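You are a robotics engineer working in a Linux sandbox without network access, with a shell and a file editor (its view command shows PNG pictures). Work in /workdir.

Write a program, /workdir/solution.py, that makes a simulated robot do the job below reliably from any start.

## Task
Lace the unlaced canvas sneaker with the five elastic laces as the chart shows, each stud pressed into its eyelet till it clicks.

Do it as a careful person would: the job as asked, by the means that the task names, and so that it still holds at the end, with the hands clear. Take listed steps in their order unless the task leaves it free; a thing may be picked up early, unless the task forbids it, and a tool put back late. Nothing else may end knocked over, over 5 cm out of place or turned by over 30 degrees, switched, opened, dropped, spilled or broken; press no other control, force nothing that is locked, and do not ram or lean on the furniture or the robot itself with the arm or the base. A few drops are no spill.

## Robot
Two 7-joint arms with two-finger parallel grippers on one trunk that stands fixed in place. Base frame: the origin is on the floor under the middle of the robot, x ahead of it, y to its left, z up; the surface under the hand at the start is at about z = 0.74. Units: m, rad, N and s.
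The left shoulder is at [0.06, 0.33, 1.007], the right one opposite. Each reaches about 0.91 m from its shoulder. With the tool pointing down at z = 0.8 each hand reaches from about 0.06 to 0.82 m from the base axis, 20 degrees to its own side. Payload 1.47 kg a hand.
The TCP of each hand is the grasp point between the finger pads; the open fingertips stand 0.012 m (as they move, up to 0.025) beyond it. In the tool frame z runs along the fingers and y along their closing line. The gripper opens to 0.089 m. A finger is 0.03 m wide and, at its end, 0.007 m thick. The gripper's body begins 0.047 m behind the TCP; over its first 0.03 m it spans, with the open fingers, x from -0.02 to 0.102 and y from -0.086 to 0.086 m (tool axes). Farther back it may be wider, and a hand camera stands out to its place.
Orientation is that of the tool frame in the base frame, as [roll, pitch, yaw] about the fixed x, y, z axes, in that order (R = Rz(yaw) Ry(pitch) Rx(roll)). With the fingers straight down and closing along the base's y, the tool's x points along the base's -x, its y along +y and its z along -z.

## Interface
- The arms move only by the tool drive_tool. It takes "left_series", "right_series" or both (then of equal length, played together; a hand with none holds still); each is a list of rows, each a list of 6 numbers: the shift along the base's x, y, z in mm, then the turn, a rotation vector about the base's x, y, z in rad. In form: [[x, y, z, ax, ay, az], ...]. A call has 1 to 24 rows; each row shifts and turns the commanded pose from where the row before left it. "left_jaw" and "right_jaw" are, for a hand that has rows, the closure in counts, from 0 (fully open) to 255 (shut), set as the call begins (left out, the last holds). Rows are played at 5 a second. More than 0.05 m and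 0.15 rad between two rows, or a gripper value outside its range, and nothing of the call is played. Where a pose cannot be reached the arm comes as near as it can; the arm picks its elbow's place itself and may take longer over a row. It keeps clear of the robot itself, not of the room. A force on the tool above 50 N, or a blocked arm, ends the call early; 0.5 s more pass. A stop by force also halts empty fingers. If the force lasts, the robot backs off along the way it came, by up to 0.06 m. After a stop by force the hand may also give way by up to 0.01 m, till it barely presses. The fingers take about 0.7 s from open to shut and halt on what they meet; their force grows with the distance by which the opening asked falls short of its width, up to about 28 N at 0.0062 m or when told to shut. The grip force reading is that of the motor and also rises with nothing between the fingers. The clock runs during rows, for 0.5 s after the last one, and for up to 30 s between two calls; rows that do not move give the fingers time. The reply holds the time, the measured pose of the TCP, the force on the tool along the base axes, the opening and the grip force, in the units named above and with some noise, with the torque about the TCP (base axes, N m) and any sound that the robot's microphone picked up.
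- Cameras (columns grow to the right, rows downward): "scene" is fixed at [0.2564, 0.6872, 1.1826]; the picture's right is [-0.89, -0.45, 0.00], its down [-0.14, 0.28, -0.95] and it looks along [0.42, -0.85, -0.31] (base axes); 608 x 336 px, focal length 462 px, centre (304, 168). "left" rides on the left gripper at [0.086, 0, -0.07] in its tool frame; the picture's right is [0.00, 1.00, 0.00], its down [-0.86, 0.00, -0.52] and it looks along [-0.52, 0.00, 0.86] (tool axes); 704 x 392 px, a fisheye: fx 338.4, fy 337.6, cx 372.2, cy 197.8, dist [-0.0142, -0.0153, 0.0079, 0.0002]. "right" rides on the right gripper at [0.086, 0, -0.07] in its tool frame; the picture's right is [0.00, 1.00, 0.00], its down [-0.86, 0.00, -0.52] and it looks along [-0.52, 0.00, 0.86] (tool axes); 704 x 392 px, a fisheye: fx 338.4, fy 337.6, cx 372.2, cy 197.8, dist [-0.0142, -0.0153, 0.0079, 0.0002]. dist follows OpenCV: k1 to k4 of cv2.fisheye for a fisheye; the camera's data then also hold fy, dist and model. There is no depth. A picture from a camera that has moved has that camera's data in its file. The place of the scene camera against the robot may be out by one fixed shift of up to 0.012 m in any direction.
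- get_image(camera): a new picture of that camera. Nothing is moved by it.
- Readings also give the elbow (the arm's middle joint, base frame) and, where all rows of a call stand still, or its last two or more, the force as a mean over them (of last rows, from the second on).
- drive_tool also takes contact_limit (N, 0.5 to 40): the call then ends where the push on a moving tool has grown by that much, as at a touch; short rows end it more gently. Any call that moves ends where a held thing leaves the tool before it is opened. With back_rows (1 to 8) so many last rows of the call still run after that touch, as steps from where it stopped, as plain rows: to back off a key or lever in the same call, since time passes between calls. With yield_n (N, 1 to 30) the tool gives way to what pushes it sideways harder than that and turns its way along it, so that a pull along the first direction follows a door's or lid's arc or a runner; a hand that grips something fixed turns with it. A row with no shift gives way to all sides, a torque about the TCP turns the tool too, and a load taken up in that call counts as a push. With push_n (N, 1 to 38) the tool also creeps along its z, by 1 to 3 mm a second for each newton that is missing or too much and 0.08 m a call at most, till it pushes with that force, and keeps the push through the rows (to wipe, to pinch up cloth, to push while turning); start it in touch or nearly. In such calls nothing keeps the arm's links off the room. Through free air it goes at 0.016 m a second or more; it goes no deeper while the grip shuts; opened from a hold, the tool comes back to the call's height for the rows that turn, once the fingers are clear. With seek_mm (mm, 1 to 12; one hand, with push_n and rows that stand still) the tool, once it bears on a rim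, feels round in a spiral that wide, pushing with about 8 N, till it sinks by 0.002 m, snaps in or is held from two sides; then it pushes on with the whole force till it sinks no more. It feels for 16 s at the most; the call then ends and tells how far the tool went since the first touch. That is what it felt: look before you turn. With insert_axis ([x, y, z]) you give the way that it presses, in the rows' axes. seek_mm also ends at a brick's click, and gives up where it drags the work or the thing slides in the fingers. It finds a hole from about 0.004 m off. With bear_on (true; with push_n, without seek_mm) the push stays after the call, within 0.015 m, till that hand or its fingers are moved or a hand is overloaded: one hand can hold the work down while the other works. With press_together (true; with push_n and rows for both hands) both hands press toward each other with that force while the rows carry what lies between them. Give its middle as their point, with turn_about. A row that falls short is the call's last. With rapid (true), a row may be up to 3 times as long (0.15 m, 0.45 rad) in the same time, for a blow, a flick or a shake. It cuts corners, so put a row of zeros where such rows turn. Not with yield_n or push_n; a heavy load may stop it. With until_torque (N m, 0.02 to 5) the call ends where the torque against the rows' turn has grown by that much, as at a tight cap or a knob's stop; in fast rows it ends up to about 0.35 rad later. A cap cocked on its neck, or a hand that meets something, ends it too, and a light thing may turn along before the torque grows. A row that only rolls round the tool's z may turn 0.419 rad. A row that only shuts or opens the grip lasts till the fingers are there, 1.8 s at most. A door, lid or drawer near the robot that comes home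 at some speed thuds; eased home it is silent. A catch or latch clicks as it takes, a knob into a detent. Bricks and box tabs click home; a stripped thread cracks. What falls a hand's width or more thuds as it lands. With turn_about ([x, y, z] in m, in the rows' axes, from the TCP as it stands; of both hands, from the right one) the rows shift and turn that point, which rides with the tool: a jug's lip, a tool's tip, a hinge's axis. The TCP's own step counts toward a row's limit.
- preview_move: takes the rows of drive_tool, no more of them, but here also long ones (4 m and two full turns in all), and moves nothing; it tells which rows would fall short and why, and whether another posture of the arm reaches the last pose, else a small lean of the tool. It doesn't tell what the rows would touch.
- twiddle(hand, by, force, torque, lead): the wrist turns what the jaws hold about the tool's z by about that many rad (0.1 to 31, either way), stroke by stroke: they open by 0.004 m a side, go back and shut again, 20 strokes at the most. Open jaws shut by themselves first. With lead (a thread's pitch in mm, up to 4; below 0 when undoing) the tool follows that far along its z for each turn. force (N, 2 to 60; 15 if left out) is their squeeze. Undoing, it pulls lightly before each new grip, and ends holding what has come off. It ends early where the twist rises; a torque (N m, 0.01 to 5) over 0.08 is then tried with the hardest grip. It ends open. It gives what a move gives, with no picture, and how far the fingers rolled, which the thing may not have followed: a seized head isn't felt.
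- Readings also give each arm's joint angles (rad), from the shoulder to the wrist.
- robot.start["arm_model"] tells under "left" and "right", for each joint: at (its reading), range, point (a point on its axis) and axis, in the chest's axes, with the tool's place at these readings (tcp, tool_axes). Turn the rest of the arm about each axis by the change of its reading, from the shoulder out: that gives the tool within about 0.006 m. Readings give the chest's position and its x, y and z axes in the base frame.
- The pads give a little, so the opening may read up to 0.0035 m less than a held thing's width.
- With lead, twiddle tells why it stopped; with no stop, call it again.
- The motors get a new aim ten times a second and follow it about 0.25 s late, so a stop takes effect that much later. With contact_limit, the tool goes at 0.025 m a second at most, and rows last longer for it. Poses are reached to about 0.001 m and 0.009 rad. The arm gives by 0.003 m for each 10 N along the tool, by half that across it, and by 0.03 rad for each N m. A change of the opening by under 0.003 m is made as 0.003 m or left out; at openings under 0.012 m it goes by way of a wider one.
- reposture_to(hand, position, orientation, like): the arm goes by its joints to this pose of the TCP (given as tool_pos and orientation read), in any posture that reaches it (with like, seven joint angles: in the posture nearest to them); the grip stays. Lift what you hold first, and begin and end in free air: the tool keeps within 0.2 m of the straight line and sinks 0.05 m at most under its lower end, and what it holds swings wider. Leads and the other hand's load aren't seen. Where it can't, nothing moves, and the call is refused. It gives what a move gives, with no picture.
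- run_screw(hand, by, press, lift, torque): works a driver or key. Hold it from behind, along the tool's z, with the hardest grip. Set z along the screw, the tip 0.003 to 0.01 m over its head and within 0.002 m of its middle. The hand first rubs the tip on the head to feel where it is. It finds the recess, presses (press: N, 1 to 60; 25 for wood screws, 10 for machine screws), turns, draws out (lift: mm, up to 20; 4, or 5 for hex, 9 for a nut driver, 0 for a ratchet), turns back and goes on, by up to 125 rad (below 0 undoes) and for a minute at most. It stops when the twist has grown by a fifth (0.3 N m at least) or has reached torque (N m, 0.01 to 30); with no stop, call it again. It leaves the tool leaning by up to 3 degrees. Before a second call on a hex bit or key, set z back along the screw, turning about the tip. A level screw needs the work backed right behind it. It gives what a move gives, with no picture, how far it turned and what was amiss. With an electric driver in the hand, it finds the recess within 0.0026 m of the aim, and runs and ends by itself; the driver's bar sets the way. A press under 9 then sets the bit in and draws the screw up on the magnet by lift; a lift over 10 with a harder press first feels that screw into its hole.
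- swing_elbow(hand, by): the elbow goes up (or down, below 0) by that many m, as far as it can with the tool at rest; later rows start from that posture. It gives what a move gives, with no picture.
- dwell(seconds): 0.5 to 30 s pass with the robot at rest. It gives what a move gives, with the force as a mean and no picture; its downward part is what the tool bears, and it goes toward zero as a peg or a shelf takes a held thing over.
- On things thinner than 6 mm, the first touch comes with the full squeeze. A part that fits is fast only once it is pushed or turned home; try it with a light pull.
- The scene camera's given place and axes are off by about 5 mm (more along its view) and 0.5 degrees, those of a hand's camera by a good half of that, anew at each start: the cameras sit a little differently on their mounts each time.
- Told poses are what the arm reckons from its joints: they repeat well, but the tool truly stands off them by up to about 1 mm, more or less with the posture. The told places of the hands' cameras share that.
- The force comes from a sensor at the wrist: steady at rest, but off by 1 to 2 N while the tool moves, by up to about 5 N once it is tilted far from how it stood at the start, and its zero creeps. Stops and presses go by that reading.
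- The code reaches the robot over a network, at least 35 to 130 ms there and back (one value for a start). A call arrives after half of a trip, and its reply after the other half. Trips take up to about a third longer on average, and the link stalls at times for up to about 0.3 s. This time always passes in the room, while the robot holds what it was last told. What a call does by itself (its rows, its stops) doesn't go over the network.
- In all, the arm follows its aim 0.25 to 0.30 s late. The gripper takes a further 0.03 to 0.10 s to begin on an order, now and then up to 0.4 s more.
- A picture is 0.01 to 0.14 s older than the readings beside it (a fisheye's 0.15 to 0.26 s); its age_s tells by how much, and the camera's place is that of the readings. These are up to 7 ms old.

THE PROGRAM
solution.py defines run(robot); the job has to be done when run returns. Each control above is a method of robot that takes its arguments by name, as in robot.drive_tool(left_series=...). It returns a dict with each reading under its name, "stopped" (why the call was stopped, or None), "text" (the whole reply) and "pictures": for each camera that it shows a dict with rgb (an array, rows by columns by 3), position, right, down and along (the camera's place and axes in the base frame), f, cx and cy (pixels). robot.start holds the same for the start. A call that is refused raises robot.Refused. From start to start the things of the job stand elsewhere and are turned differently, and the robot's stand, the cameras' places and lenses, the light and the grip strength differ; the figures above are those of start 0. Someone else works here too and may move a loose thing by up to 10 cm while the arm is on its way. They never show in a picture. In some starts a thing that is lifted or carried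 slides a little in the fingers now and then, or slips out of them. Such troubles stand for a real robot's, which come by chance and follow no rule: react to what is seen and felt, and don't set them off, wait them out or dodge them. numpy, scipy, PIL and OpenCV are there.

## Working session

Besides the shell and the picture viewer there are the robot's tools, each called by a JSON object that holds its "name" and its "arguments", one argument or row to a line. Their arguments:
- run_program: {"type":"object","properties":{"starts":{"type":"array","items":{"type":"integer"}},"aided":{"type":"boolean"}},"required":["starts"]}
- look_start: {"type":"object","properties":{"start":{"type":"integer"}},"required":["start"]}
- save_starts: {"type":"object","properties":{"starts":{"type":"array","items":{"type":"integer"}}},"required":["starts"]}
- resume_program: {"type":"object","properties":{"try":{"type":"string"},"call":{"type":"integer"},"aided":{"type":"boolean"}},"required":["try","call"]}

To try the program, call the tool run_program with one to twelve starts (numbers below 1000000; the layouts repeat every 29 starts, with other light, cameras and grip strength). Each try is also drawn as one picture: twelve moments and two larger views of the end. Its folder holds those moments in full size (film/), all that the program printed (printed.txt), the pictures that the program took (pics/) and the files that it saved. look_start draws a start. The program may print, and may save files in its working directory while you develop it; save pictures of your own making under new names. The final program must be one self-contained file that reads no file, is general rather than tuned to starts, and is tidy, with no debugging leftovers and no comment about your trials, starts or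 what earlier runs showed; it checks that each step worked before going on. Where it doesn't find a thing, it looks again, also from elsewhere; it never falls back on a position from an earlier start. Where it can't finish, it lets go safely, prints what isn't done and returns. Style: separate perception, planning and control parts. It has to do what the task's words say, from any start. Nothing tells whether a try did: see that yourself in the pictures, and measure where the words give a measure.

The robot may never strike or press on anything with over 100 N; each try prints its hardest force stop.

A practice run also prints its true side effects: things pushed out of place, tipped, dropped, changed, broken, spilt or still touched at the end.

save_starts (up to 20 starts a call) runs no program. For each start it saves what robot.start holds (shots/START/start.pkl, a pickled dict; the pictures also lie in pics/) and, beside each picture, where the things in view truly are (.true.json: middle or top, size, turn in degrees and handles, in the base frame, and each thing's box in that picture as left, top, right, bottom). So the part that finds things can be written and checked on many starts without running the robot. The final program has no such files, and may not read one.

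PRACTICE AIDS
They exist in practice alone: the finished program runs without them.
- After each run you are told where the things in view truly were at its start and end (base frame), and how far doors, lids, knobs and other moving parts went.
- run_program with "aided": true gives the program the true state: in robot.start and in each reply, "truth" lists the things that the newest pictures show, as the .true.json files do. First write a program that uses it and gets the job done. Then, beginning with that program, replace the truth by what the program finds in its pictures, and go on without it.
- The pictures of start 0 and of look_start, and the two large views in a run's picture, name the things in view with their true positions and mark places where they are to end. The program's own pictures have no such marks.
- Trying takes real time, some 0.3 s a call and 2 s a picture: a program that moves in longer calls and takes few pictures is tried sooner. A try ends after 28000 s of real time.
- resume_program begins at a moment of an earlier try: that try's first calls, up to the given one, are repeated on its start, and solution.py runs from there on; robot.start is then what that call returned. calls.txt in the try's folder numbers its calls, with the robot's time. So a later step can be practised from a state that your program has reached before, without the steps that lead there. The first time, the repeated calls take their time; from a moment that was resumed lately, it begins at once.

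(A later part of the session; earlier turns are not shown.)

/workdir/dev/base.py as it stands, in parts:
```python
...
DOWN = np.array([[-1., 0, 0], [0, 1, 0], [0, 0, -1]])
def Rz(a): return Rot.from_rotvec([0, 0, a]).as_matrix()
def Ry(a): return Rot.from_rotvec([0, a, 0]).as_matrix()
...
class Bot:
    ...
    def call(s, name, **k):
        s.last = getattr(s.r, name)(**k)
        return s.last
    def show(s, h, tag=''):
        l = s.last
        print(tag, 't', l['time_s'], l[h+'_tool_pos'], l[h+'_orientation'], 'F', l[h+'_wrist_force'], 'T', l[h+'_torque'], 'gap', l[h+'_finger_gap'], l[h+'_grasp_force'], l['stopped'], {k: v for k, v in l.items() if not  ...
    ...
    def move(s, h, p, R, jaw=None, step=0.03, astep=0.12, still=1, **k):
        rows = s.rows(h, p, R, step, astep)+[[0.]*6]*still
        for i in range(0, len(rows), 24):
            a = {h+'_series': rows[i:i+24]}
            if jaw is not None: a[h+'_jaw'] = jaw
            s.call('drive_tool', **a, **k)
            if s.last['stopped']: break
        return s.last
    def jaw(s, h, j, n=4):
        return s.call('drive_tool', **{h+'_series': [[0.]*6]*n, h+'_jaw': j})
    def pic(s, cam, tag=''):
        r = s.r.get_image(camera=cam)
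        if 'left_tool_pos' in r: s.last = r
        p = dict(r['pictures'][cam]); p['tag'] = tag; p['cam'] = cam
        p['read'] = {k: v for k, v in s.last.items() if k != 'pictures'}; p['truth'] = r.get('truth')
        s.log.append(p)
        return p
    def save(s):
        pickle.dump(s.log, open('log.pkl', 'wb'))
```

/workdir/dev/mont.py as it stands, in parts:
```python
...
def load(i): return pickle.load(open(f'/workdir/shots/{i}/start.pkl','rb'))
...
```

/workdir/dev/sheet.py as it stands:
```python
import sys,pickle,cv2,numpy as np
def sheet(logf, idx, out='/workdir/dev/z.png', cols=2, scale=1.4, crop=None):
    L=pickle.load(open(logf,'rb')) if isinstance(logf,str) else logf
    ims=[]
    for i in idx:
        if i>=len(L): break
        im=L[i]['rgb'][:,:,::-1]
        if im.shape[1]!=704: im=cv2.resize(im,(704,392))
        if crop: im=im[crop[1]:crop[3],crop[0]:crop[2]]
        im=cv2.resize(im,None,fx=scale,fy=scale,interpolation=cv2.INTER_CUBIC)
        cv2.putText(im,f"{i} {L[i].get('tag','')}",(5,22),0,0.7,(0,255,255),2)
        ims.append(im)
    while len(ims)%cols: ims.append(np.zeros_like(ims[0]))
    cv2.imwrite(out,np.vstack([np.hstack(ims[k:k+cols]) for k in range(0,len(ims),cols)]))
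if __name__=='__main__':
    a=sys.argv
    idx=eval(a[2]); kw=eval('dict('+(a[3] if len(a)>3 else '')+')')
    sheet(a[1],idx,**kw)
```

View /workdir/dev/z.png

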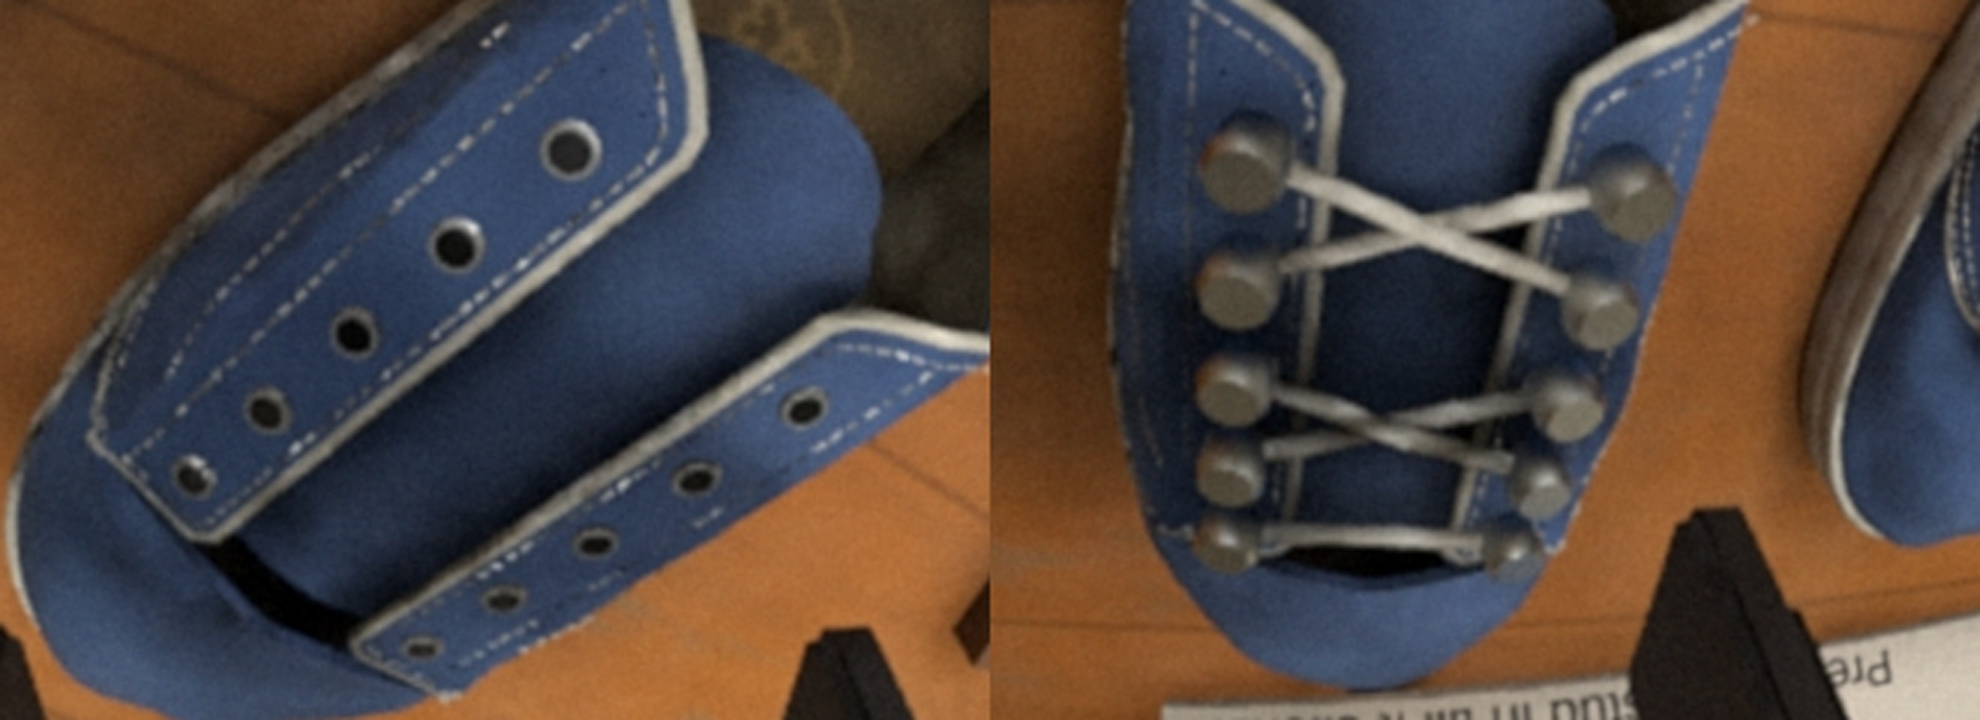

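```bash
cd /workdir; grep -h -o '{"name": "lace holder[^}]*}' shots/*/pics/000_scene.true.json | head -3; cat >> dev/base.py <<'E'
    def truth(s, p=None, near=None, r=0.08, names=('stud',)):
        T = (p or s.log[-1]).get('truth') or []
        for t in T:
            if any(n in t['name'] for n in names) and (near is None or np.linalg.norm(np.array(t['centre'])-near) < r):
                print('    ', {k: v for k, v in t.items() if k != 'box'})
E
cat > dev/e2.py <<'E'
def run(robot):
    b = Bot(robot)
    h = 'right'
    try:
        for j in (190, 222, 255):
            b.move(h, [0.5, -0.1, 0.775], DOWN, jaw=j, still=3); b.show(h)
            b.call('drive_tool', right_series=[[0,0,-1,0,0,0]]*20, contact_limit=3); b.show(h, j)
            b.call('dwell', seconds=0.5); b.show(h, j)
        print(b.last['text'])
        b.move(h, [0.5, -0.1, 0.83], DOWN, jaw=185)
        R = Rz(10*D)@DOWN
        b.move(h, [0.58, 0.024, 0.81], R, still=2); b.pic(h)
        b.move(h, [0.58, 0.024, 0.7835], R, still=2); b.show(h); b.pic(h)
        b.jaw(h, 255); b.show(h, 'grip'); b.pic(h)
        b.move('left', [0.55, 0.2, 0.87], Rz(-20*D)@DOWN); b.show('left'); b.pic('left')
        for dz in (4, 8, 15, 25, 35, 45, 55, 70, 90):
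            b.move(h, [0.58, 0.024, 0.7835+dz/1000], R, still=4, step=0.005); b.show(h, dz); b.pic(h, dz); b.truth(near=np.array([0.575, 0.05, 0.78]), r=0.09, names=('stud','lace'))
            if dz in (25, 55, 90): b.pic('left', dz)
        b.call('dwell', seconds=3); b.pic(h); b.pic('scene')
    finally:
        b.save()
E
cat dev/base.py dev/e2.py > solution.py
```

```text
{"name": "lace holder", "centre": [0.571, 0.073, 0.748], "size": [0.092, 0.183, 0.016], "yaw": -78.0, "tilt": 0, "foot_top_z": [0.74, 0.756], "box": [243, 237, 345, 312]}
{"name": "lace holder", "centre": [0.719, 0.111, 0.748], "size": [0.092, 0.183, 0.016], "yaw": -102.0, "tilt": 0, "foot_top_z": [0.74, 0.756], "box": [279, 177, 368, 211]}
{"name": "lace holder", "centre": [0.632, 0.094, 0.748], "size": [0.092, 0.183, 0.016], "yaw": -97.0, "tilt": 0, "foot_top_z": [0.74, 0.756], "box": [205, 236, 306, 275]}
```

{"name": "run_program", "arguments": {
  "starts": [0],
  "aided": true
}}

```text
start 0: the program ran to its end; ended at 51 s after 42 calls; force stops 0; side effects: tieless lace b is still touched; picture: runs/004_start0/film.png
truly, at the start (base frame, m): elastic lace middle [0.585, 0.051, 0.758]; lace stud middle [0.571, 0.075, 0.757], turned -80.0 degrees; lace stud middle [0.58, 0.024, 0.757], turned -80.0 degrees; elastic lace middle [0.619, 0.057, 0.758]; lace stud middle [0.605, 0.081, 0.757], turned -80.0 degrees; lace stud middle [0.614, 0.03, 0.757], turned -80.0 degrees; elastic lace middle [0.652, 0.063, 0.758]; lace stud middle [0.638, 0.087, 0.757], turned -80.0 degrees; lace stud middle [0.647, 0.036, 0.757], turned -80.0 degrees; elastic lace middle [0.686, 0.069, 0.758]; lace stud middle [0.672, 0.093, 0.757], turned -80.0 degrees; lace stud middle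 [0.681, 0.042, 0.757], turned -80.0 degrees; elastic lace middle [0.719, 0.075, 0.758]; lace stud middle [0.705, 0.099, 0.757], turned -80.0 degrees; lace stud middle [0.714, 0.048, 0.757], turned -80.0 degrees; unlaced canvas sneaker middle [0.707, -0.128, 0.781], turned -106.0 degrees
truly, at the end (base frame, m): elastic lace middle [0.578, 0.023, 0.816]; lace stud middle [0.578, 0.024, 0.786], turned 34.0 degrees; lace stud middle [0.578, 0.024, 0.847], turned -75.0 degrees; elastic lace middle [0.617, 0.057, 0.758]; lace stud middle [0.603, 0.081, 0.757], turned -80.0 degrees; lace stud middle [0.612, 0.029, 0.757], turned -80.0 degrees; elastic lace middle [0.651, 0.063, 0.758]; lace stud middle [0.637, 0.086, 0.757], turned -80.0 degrees; lace stud middle [0.646, 0.035, 0.757], turned -80.0 degrees; elastic lace middle [0.684, 0.068, 0.758]; lace stud middle [0.67, 0.092, 0.757], turned -80.0 degrees; lace stud middle [0.679, 0.041, 0.757], turned -80.0 degrees; elastic lace middle [0.718, 0.074, 0.758]; lace stud middle [0.704, 0.098, 0.757], turned -80.0 degrees; lace stud middle [0.713, 0.047, 0.757], turned -80.0 degrees; lace holder middle [0.648, 0.062, 0.748], turned -80.0 degrees
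 0, 'foot_top_z': [0.748, 0.766]}
     {'name': 'lace stud', 'centre': [0.612, 0.029, 0.757], 'size': [0.012, 0.012, 0.017], 'yaw': -80.0, 'tilt': 0, 'foot_top_z': [0.748, 0.766]}
     {'name': 'elastic lace', 'centre': [0.651, 0.063, 0.758], 'corners': [[0.651, 0.042, 0.758], [0.648, 0.079, 0.758], [0.637, 0.086, 0.759], [0.646, 0.035, 0.759]], 'top_z': 0.759}
     {'name': 'lace stud', 'centre': [0.637, 0.086, 0.757], 'size': [0.012, 0.012, 0.017], 'yaw': -80.0, 'tilt': 0, 'foot_top_z': [0.748, 0.766]}
     {'name': 'lace stud', 'centre': [0.646, 0.035, 0.757], 'size': [0.012, 0.012, 0.017], 'yaw': -80.0, 'tilt': 0, 'foot_top_z': [0.748, 0.766]}
     {'name': 'lace holder', 'centre': [0.648, 0.062, 0.748], 'size': [0.092, 0.183, 0.016], 'yaw': -80.0, 'tilt': 0, 'foot_top_z': [0.74, 0.756]}
90 t 46.6 [0.5798, 0.0238, 0.8737] [3.138, 0.0, -2.962] F [0.0, -0.2, -0.7] T [0.03, -0.01, 0.0] gap 0.0115 27.7 None {}
     {'name': 'elastic lace', 'centre': [0.578, 0.023, 0.816], 'corners': [[0.578, 0.024, 0.784], [0.578, 0.024, 0.784], [0.578, 0.023, 0.814], [0.578, 0.023, 0.814]], 'top_z': 0.849}
     {'name': 'lace stud', 'centre': [0.578, 0.024, 0.786], 'size': [0.012, 0.012, 0.017], 'yaw': 34.0, 'tilt': 179, 'foot_top_z': [0.777, 0.795]}
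     {'name': 'lace stud', 'centre': [0.578, 0.024, 0.847], 'size': [0.012, 0.012, 0.017], 'yaw': -75.0, 'tilt': 2, 'foot_top_z': [0.838, 0.856]}
     {'name': 'elastic lace', 'centre': [0.617, 0.057, 0.758], 'corners': [[0.618, 0.036, 0.758], [0.614, 0.074, 0.758], [0.603, 0.081, 0.759], [0.612, 0.029, 0.759]], 'top_z': 0.759}
     {'name': 'lace stud', 'centre': [0.603, 0.081, 0.757], 'size': [0.012, 0.012, 0.017], 'yaw': -80.0, 'tilt': 0, 'foot_top_z': [0.748, 0.766]}
     {'name': 'lace stud', 'centre': [0.612, 0.029, 0.757], 'size': [0.012, 0.012, 0.017], 'yaw': -80.0, 'tilt': 0, 'foot_top_z': [0.748, 0.766]}
     {'name': 'elastic lace', 'centre': [0.651, 0.063, 0.758], 'corners': [[0.651, 0.042, 0.758], [0.648, 0.079, 0.758], [0.637, 0.086, 0.759], [0.646, 0.035, 0.759]], 'top_z': 0.759}
     {'name': 'lace stud', 'centre': [0.637, 0.086, 0.757], 'size': [0.012, 0.012, 0.017], 'yaw': -80.0, 'tilt': 0, 'foot_top_z': [0.748, 0.766]}
     {'name': 'lace stud', 'centre': [0.646, 0.035, 0.757], 'size': [0.012, 0.012, 0.017], 'yaw': -80.0, 'tilt': 0, 'foot_top_z': [0.748, 0.766]}
     {'name': 'lace holder', 'centre': [0.648, 0.062, 0.748], 'size': [0.092, 0.183, 0.016], 'yaw': -80.0, 'tilt': 0, 'foot_top_z': [0.74, 0.756]}
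```

```bash
cd /workdir; grep -v "^     {" runs/004_start0/printed.txt | grep -v "^left_\|^right_\|chest" | cut -c1-200; python3 - <<'E'
import pickle
L=pickle.load(open('runs/004_start0/log.pkl','rb'))
for i,p in enumerate(L):
    print(i,p['cam'],p['tag'],[(t['centre'],t['yaw'],t['tilt']) for t in p['truth'] if 'stud' in t['name'] and t['centre'][0]<0.595])
E
python3 dev/sheet.py runs/004_start0/log.pkl "[1,2,7,8,11,12,14,15]" "crop=(150,100,590,392),scale=1.5,cols=3"
```

```text
 t 3.0 [0.4999, -0.0999, 0.7746] [-3.142, -0.002, -3.14] F [0.0, -0.1, 0.0] T [0.02, -0.01, 0.0] gap 0.0227 0.1 None {}
190 t 6.0 [0.5003, -0.0995, 0.7653] [-3.142, -0.002, -3.14] F [0.1, 0.0, -0.2] T [0.0, 0.02, 0.01] gap 0.0227 0.0 stopped in row 12 (right hand): the force on the tool changed by as much as was asked;
190 t 7.0 [0.5004, -0.0995, 0.7653] [-3.142, -0.002, -3.14] F [0.1, -0.2, -0.1] T [0.01, 0.01, 0.0] gap 0.0227 0.0 None {}
 t 8.4 [0.4998, -0.1002, 0.7748] [-3.142, -0.002, -3.14] F [-0.1, -0.1, -0.2] T [0.02, -0.03, 0.0] gap 0.012 0.2 None {}
222 t 11.5 [0.5001, -0.1003, 0.7651] [-3.142, -0.002, -3.14] F [0.2, 0.0, 0.2] T [0.0, 0.01, 0.0] gap 0.012 0.0 stopped in row 12 (right hand): the force on the tool changed by as much as was asked; t
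222 t 12.6 [0.5001, -0.1003, 0.7651] [-3.142, -0.002, -3.14] F [0.2, 0.0, 0.1] T [0.0, 0.02, 0.0] gap 0.012 0.1 None {}
 t 14.0 [0.4998, -0.0999, 0.7753] [3.14, 0.0, 3.136] F [-0.2, -0.2, -0.6] T [0.03, -0.03, 0.0] gap 0.0 22.9 None {}
255 t 17.1 [0.5003, -0.0998, 0.7645] [3.14, 0.0, 3.136] F [-0.1, -0.1, 0.3] T [0.0, 0.02, -0.01] gap 0.0 22.6 stopped in row 12 (right hand): the force on the tool changed by as much as was asked; the
255 t 18.1 [0.5003, -0.0998, 0.7645] [3.14, 0.0, 3.136] F [0.0, -0.1, 0.4] T [0.02, 0.02, 0.0] gap 0.0 22.9 None {}
time_s: 18.1
 t 22.9 [0.5807, 0.0233, 0.7843] [3.138, -0.002, -2.962] F [0.3, -0.5, 0.8] T [0.08, -0.02, -0.01] gap 0.024 0.1 None {}
grip t 24.8 [0.5807, 0.0236, 0.7841] [3.136, 0.0, -2.962] F [0.0, 0.7, 2.1] T [0.1, 0.0, 0.01] gap 0.0115 27.6 None {}
 t 28.1 [0.5495, 0.1996, 0.8699] [3.142, -0.002, 2.796] F [-0.1, 0.4, -0.3] T [-0.06, -0.02, -0.01] gap 0.0887 0.1 None {}
4 t 30.0 [0.5797, 0.024, 0.7874] [-3.136, 0.002, -2.971] F [0.4, 0.0, -0.1] T [-0.01, 0.05, 0.0] gap 0.0115 28.0 None {}
8 t 31.7 [0.5805, 0.0243, 0.7915] [3.138, 0.0, -2.962] F [-0.1, 0.0, -0.1] T [0.0, -0.03, 0.0] gap 0.0115 27.4 None {}
15 t 33.6 [0.5796, 0.0241, 0.7982] [3.138, -0.002, -2.971] F [0.0, 0.1, -0.4] T [-0.02, -0.01, 0.0] gap 0.0115 27.8 None {}
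25 t 35.7 [0.5798, 0.0238, 0.8084] [-3.137, 0.002, -2.971] F [-0.3, -0.2, -0.2] T [0.03, -0.05, 0.0] gap 0.0115 28.2 None {}
35 t 37.9 [0.5801, 0.0243, 0.8187] [-3.136, 0.001, -2.962] F [0.1, -0.3, -0.2] T [0.04, 0.0, 0.0] gap 0.0115 27.7 None {}
45 t 39.8 [0.5799, 0.0242, 0.8282] [3.138, -0.002, -2.962] F [0.0, 0.1, -0.3] T [-0.01, -0.01, 0.0] gap 0.0115 28.5 None {}
55 t 41.9 [0.5797, 0.0241, 0.8386] [3.138, -0.002, -2.971] F [0.1, -0.1, -0.2] T [0.01, 0.01, 0.0] gap 0.0115 28.0 None {}
70 t 44.1 [0.5804, 0.0238, 0.8533] [-3.136, 0.002, -2.97] F [-0.1, 0.1, -0.4] T [-0.01, -0.02, 0.0] gap 0.0115 28.3 None {}
90 t 46.6 [0.5798, 0.0238, 0.8737] [3.138, 0.0, -2.962] F [0.0, -0.2, -0.7] T [0.03, -0.01, 0.0] gap 0.0115 27.7 None {}
0 right  [([0.571, 0.075, 0.757], -80.0, 0), ([0.58, 0.024, 0.757], -80.0, 0)]
1 right  [([0.571, 0.075, 0.757], -80.0, 0), ([0.581, 0.024, 0.757], -80.0, 0)]
2 right  [([0.572, 0.073, 0.759], -82.0, 23), ([0.58, 0.023, 0.757], -75.0, 2)]
3 left  [([0.573, 0.073, 0.759], -83.0, 28), ([0.58, 0.023, 0.757], -75.0, 2)]
4 right 4 [([0.571, 0.074, 0.757], -82.0, 0), ([0.578, 0.023, 0.76], -76.0, 3)]
5 right 8 [([0.571, 0.074, 0.757], -82.0, 0), ([0.579, 0.024, 0.764], -75.0, 2)]
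6 right 15 [([0.571, 0.074, 0.757], -82.0, 0), ([0.578, 0.024, 0.771], -76.0, 2)]
7 right 25 [([0.571, 0.074, 0.757], -82.0, 0), ([0.579, 0.023, 0.782], -76.0, 3)]
8 left 25 [([0.571, 0.074, 0.757], -82.0, 0), ([0.579, 0.023, 0.782], -76.0, 3)]
9 right 35 [([0.571, 0.074, 0.757], -82.0, 0), ([0.579, 0.024, 0.792], -75.0, 3)]
10 right 45 [([0.571, 0.072, 0.76], -86.0, 33), ([0.579, 0.024, 0.801], -75.0, 2)]
11 right 55 [([0.568, 0.061, 0.762], 20.0, 90), ([0.578, 0.024, 0.812], -76.0, 2)]
12 left 55 [([0.568, 0.061, 0.762], 20.0, 90), ([0.578, 0.024, 0.812], -76.0, 2)]
13 right 70 [([0.579, 0.023, 0.766], 33.0, 172), ([0.579, 0.023, 0.827], -75.0, 2)]
14 right 90 [([0.578, 0.024, 0.786], 34.0, 179), ([0.578, 0.024, 0.847], -75.0, 2)]
15 left 90 [([0.578, 0.024, 0.786], 34.0, 179), ([0.578, 0.024, 0.847], -75.0, 2)]
16 right  [([0.578, 0.024, 0.786], 34.0, 180), ([0.578, 0.024, 0.847], -75.0, 2)]
17 scene  [([0.578, 0.024, 0.786], 34.0, 180), ([0.578, 0.024, 0.847], -75.0, 2)]
```

View /workdir/dev/z.png

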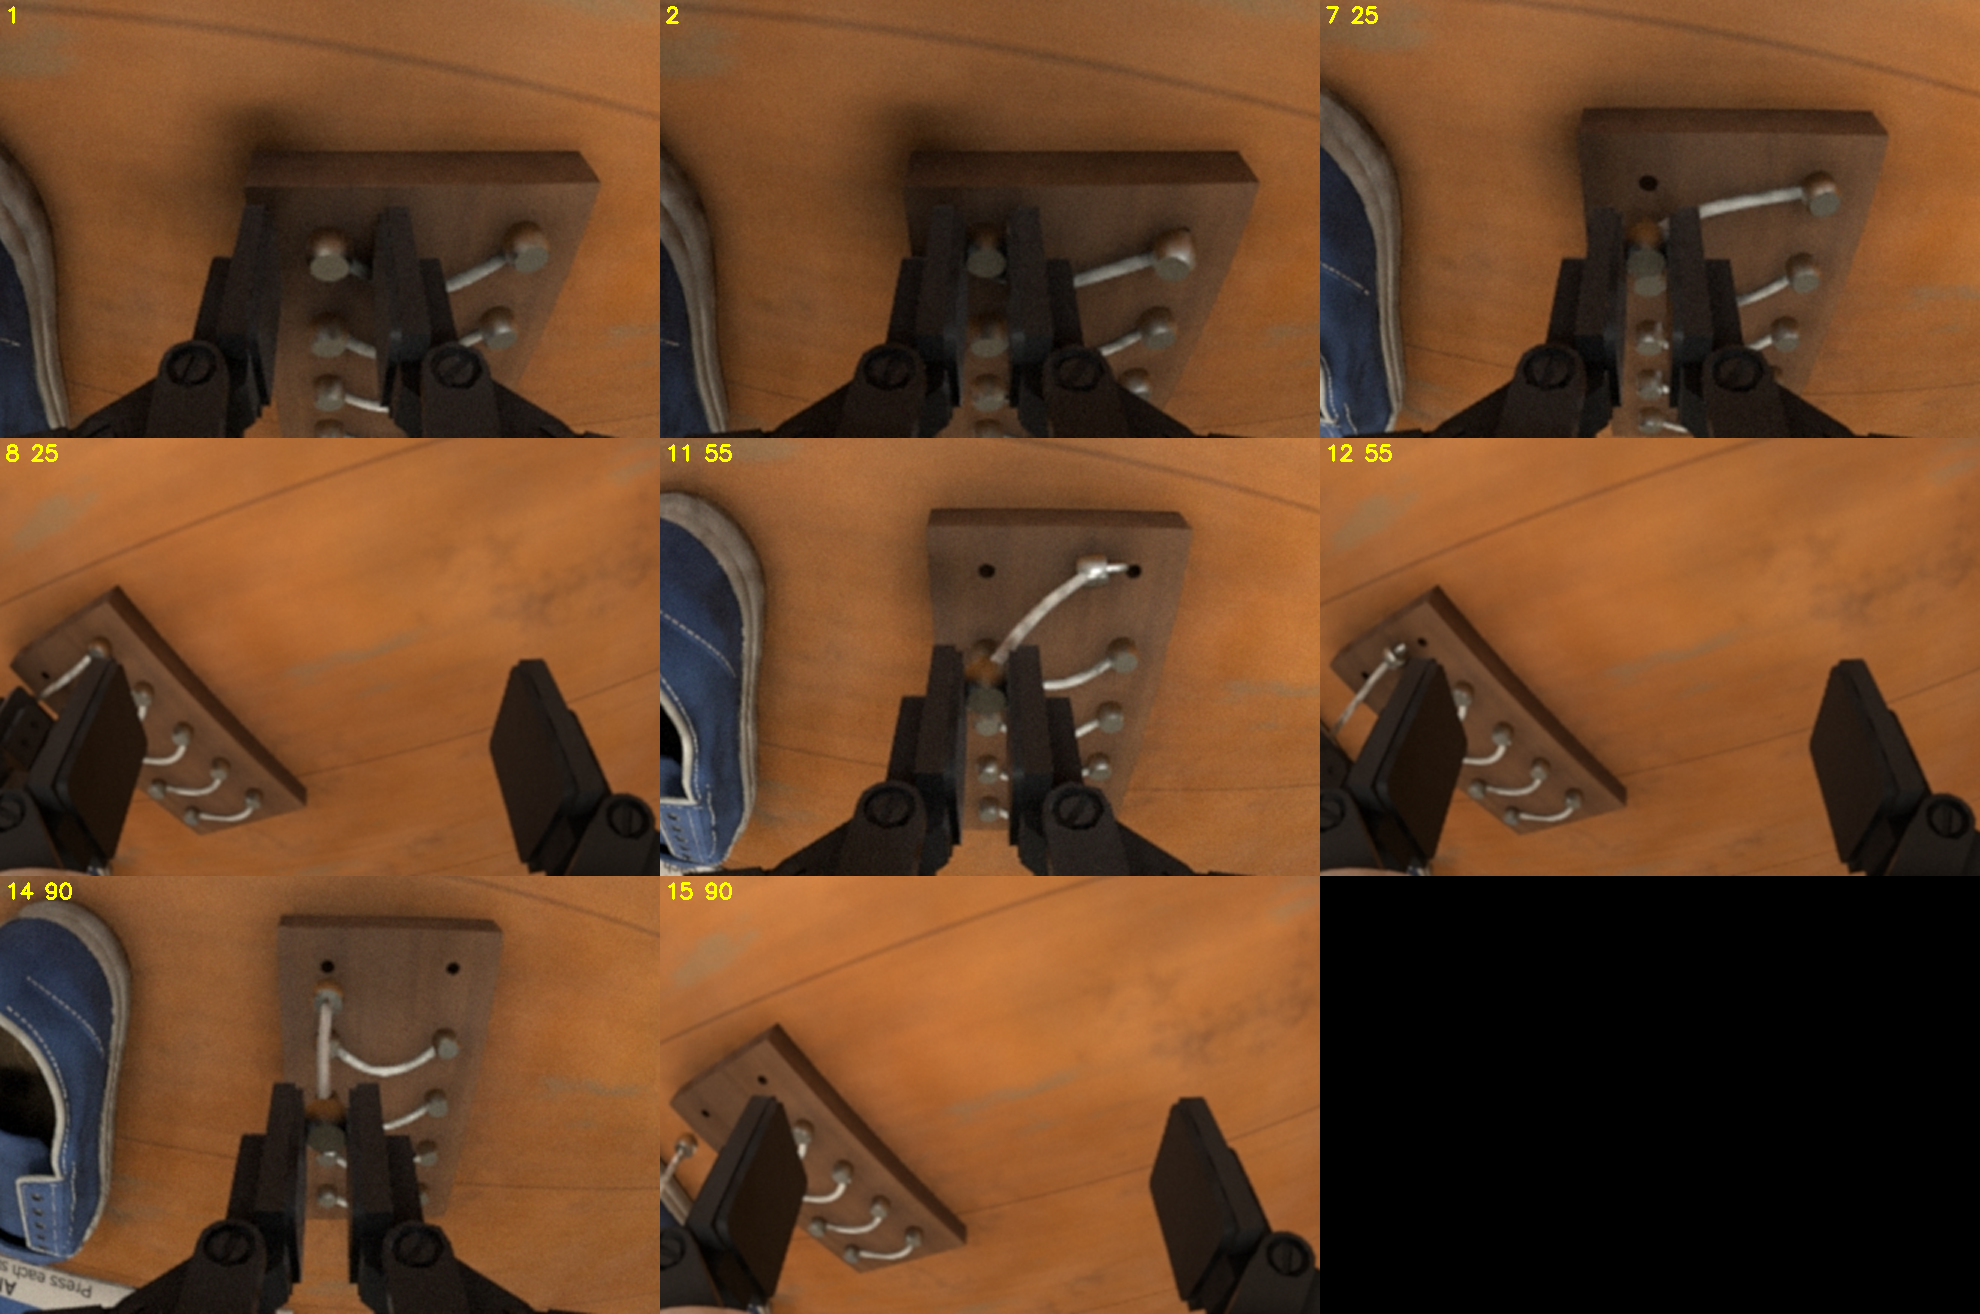

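```bash
cd /workdir; cat > dev/e3.py <<'E'
def run(robot):
    b = Bot(robot)
    h = 'right'
    try:
        b.pic('right'); b.pic('left')
        c = np.array([0.662, -0.076, 0.805])
        for yaw, pitch, roll, d in [(-5,0,0,.07),(-5,0,0,.12),(-45,0,0,.07),(-90,0,0,.07),(-90,20,0,.07),(-135,0,0,.07),(-180,0,0,.07),(-180,25,0,.07),(-180,40,0,.05),(-225,0,0,.07),(-270,0,0,.07),(-270,25,0,.06)]:
            R = Rz(yaw*D)@Ry(pitch*D)@DOWN
            cam = c - (0.105+d-0.04)*(R@np.array([-0.52,0,0.86]))
            p = cam - R@np.array([0.086,0,-0.07])
            p[2] = max(p[2], 0.86)
            b.move(h, p, R, still=3); b.show(h, (yaw,pitch)); print(b.last['right_joint angles']); b.pic(h, (yaw,pitch))
        c = np.array([0.638, 0.08, 0.766])
        b.move('left', [0.35,0.4,1.0], DOWN)
        for yaw, pitch, roll, d in [(-225,20,0,.08),(-180,20,0,.08),(-135,0,0,.08),(-90,0,0,.08),(-13,0,0,.08)]:
            R = Rz(yaw*D)@Ry(pitch*D)@DOWN
            cam = c - (0.105+d-0.04)*(R@np.array([-0.52,0,0.86]))
            p = cam - R@np.array([0.086,0,-0.07])
            p[2] = max(p[2], 0.86 if yaw<-200 else 0.82)
            b.move(h, p, R, still=3); b.show(h, (yaw,pitch)); print(b.last['right_joint angles']); b.pic(h, (yaw,pitch))
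        b.move(h, [0.45,-0.05,1.0], DOWN, jaw=222); b.show(h)
        b.pic('scene')
        Rl = Rz(-90*D)@Ry(-60*D)@DOWN
        b.move('left', [0.42,0.25,1.0], DOWN); b.show('left')
        b.move('left', [0.45,0.15,1.08], Rz(90*D)@Ry(110*D)@DOWN); b.show('left'); print(b.last['left_joint angles']); b.pic('left')
        for yaw in (-45,-90,-135,-180):
            b.move(h, [0.45,-0.05,1.0], Rz(yaw*D)@DOWN); b.show(h); b.pic('left'); b.pic('scene')
    finally:
        b.save()
E
cat dev/base.py dev/e3.py > solution.py
```

```text
(no output)
```

{"name": "run_program", "arguments": {
  "starts": [28]
}}

```text
start 28: the program ran to its end; ended at 69 s after 54 calls; force stops 0; side effects: none; picture: runs/005_start28/film.png
truly, at the start (base frame, m): elastic lace middle [0.581, 0.093, 0.758]; lace stud middle [0.577, 0.121, 0.757], turned -103.0 degrees; lace stud middle [0.565, 0.07, 0.757], turned -103.0 degrees; elastic lace middle [0.614, 0.085, 0.758]; lace stud middle [0.61, 0.113, 0.757], turned -103.0 degrees; lace stud middle [0.598, 0.062, 0.757], turned -103.0 degrees; elastic lace middle [0.647, 0.077, 0.758]; lace stud middle [0.644, 0.105, 0.757], turned -103.0 degrees; lace stud middle [0.631, 0.054, 0.757], turned -103.0 degrees; elastic lace middle [0.68, 0.069, 0.758]; lace stud middle [0.677, 0.097, 0.757], turned -103.0 degrees; lace stud middle [0.665, 0.046, 0.757], turned -103.0 degrees; lace stud middle [0.71, 0.089, 0.757], turned -103.0 degrees; lace stud middle [0.698, 0.038, 0.757], turned -103.0 degrees; unlaced canvas sneaker middle [0.642, -0.074, 0.781], turned -95.0 degrees; lace holder middle [0.644, 0.078, 0.748], turned -103.0 degrees
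truly, at the end (base frame, m): elastic lace middle [0.581, 0.093, 0.758]; lace stud middle [0.577, 0.121, 0.757], turned -103.0 degrees; lace stud middle [0.565, 0.07, 0.757], turned -103.0 degrees; elastic lace middle [0.614, 0.085, 0.758]; lace stud middle [0.61, 0.113, 0.757], turned -103.0 degrees; lace stud middle [0.598, 0.062, 0.757], turned -103.0 degrees; elastic lace middle [0.647, 0.077, 0.758]; lace stud middle [0.644, 0.105, 0.757], turned -103.0 degrees; lace stud middle [0.631, 0.054, 0.757], turned -103.0 degrees; elastic lace middle [0.68, 0.069, 0.758]; lace stud middle [0.677, 0.097, 0.757], turned -103.0 degrees; lace stud middle [0.665, 0.046, 0.757], turned -103.0 degrees; elastic lace middle [0.713, 0.061, 0.758]; lace stud middle [0.71, 0.089, 0.757], turned -103.0 degrees; lace stud middle [0.698, 0.038, 0.757], turned -103.0 degrees; unlaced canvas sneaker middle [0.642, -0.074, 0.781], turned -95.0 degrees
4, 0.408, 0.22]
(-180, 40) t 22.6 [0.6233, -0.076, 0.8611] [3.138, -0.696, 0.004] F [-0.1, -0.1, 0.2] T [0.01, 0.0, 0.02] gap 0.0888 0.1 None {}
[1.333, 0.606, -0.841, 2.145, 0.426, 0.003, 0.29]
(-225, 0) t 25.8 [0.6511, -0.065, 0.8598] [3.14, -0.005, -0.787] F [-0.3, 0.0, 0.2] T [0.01, -0.05, 0.0] gap 0.0888 0.0 None {}
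[0.927, 0.871, -0.787, 1.304, 0.613, 1.21, 0.899]
(-270, 0) t 28.6 [0.6623, -0.0602, 0.8599] [-3.138, -0.003, -1.572] F [0.0, -0.1, 0.6] T [0.01, -0.01, 0.02] gap 0.0888 0.0 None {}
[0.942, 0.965, -0.897, 1.21, 0.728, 1.283, 1.651]
(-270, 25) t 31.6 [0.6608, -0.0415, 0.8595] [-3.137, -0.433, -1.569] F [0.2, 0.0, 0.3] T [0.02, 0.03, -0.01] gap 0.0888 0.0 None {}
[0.672, 1.283, -0.478, 0.379, 0.073, 1.723, 2.049]
(-225, 20) t 36.4 [0.6189, 0.101, 0.8608] [3.138, -0.346, -0.79] F [0.0, -0.1, 0.2] T [0.01, 0.01, 0.02] gap 0.0888 0.0 None {}
[0.902, 1.019, -0.302, 0.869, -0.093, 1.267, 1.559]
(-180, 20) t 39.2 [0.6095, 0.08, 0.8201] [-3.14, -0.354, 0.002] F [0.1, 0.0, 0.5] T [0.0, 0.03, 0.01] gap 0.0888 0.0 None {}
[0.801, 0.724, -0.141, 1.541, -0.229, 0.62, 0.874]
(-135, 0) t 42.2 [0.6307, 0.0726, 0.8199] [-3.141, 0.007, 0.787] F [0.0, 0.1, 0.7] T [-0.02, -0.01, 0.01] gap 0.0888 0.1 None {}
[0.534, 1.021, 0.168, 0.918, -0.154, 1.22, -0.112]
(-90, 0) t 45.0 [0.6375, 0.0693, 0.8212] [3.142, 0.002, 1.567] F [0.1, 0.1, 0.3] T [-0.02, 0.01, 0.01] gap 0.0888 0.1 None {}
[0.469, 1.045, 0.29, 0.892, -0.267, 1.234, -0.86]
(-13, 0) t 48.8 [0.6484, 0.0776, 0.8215] [3.138, 0.0, 2.915] F [-0.3, 0.1, 0.3] T [-0.01, -0.05, 0.01] gap 0.0888 0.2 None {}
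[0.447, 1.183, 0.461, 0.668, -0.433, 1.349, -2.182]
 t 51.8 [0.45, -0.0507, 0.9991] [-3.138, -0.002, 3.141] F [-0.1, 0.3, 0.5] T [-0.03, -0.01, 0.0] gap 0.0108 0.0 None {}
 t 54.0 [0.4197, 0.2503, 1.0003] [3.142, 0.0, -3.14] F [-0.4, -0.1, -0.2] T [0.01, -0.06, 0.0] gap 0.0888 0.2 None {}
 t 58.8 [0.4494, 0.1502, 1.079] [0.0, -1.22, 1.567] F [-0.2, -0.9, 1.8] T [0.2, 0.02, 0.04] gap 0.0888 0.1 None {}
[1.58, -1.166, -1.566, 2.449, 0.981, 0.969, -2.262]
 t 61.2 [0.4502, -0.0503, 1.0] [3.14, 0.002, 2.363] F [-0.4, 0.1, 0.2] T [-0.02, -0.06, 0.0] gap 0.0108 0.1 None {}
 t 63.7 [0.4498, -0.0498, 1.0] [3.136, 0.002, 1.567] F [0.0, 0.2, 0.2] T [-0.02, -0.01, 0.01] gap 0.0108 0.1 None {}
 t 66.2 [0.45, -0.0502, 1.0] [3.142, -0.002, 0.787] F [-0.2, -0.1, 0.1] T [0.01, -0.04, 0.01] gap 0.0108 0.0 None {}
 t 68.8 [0.4499, -0.0501, 1.0] [3.14, -0.004, -0.002] F [0.0, -0.2, 0.5] T [0.02, -0.01, 0.0] gap 0.0108 0.1 None {}
```

```bash
cd /workdir; python3 dev/sheet.py runs/005_start28/log.pkl "[2,5,8,9,10,12,15,16,18,20,23,27]" "scale=0.93,cols=3"
```

```text
(no output)
```

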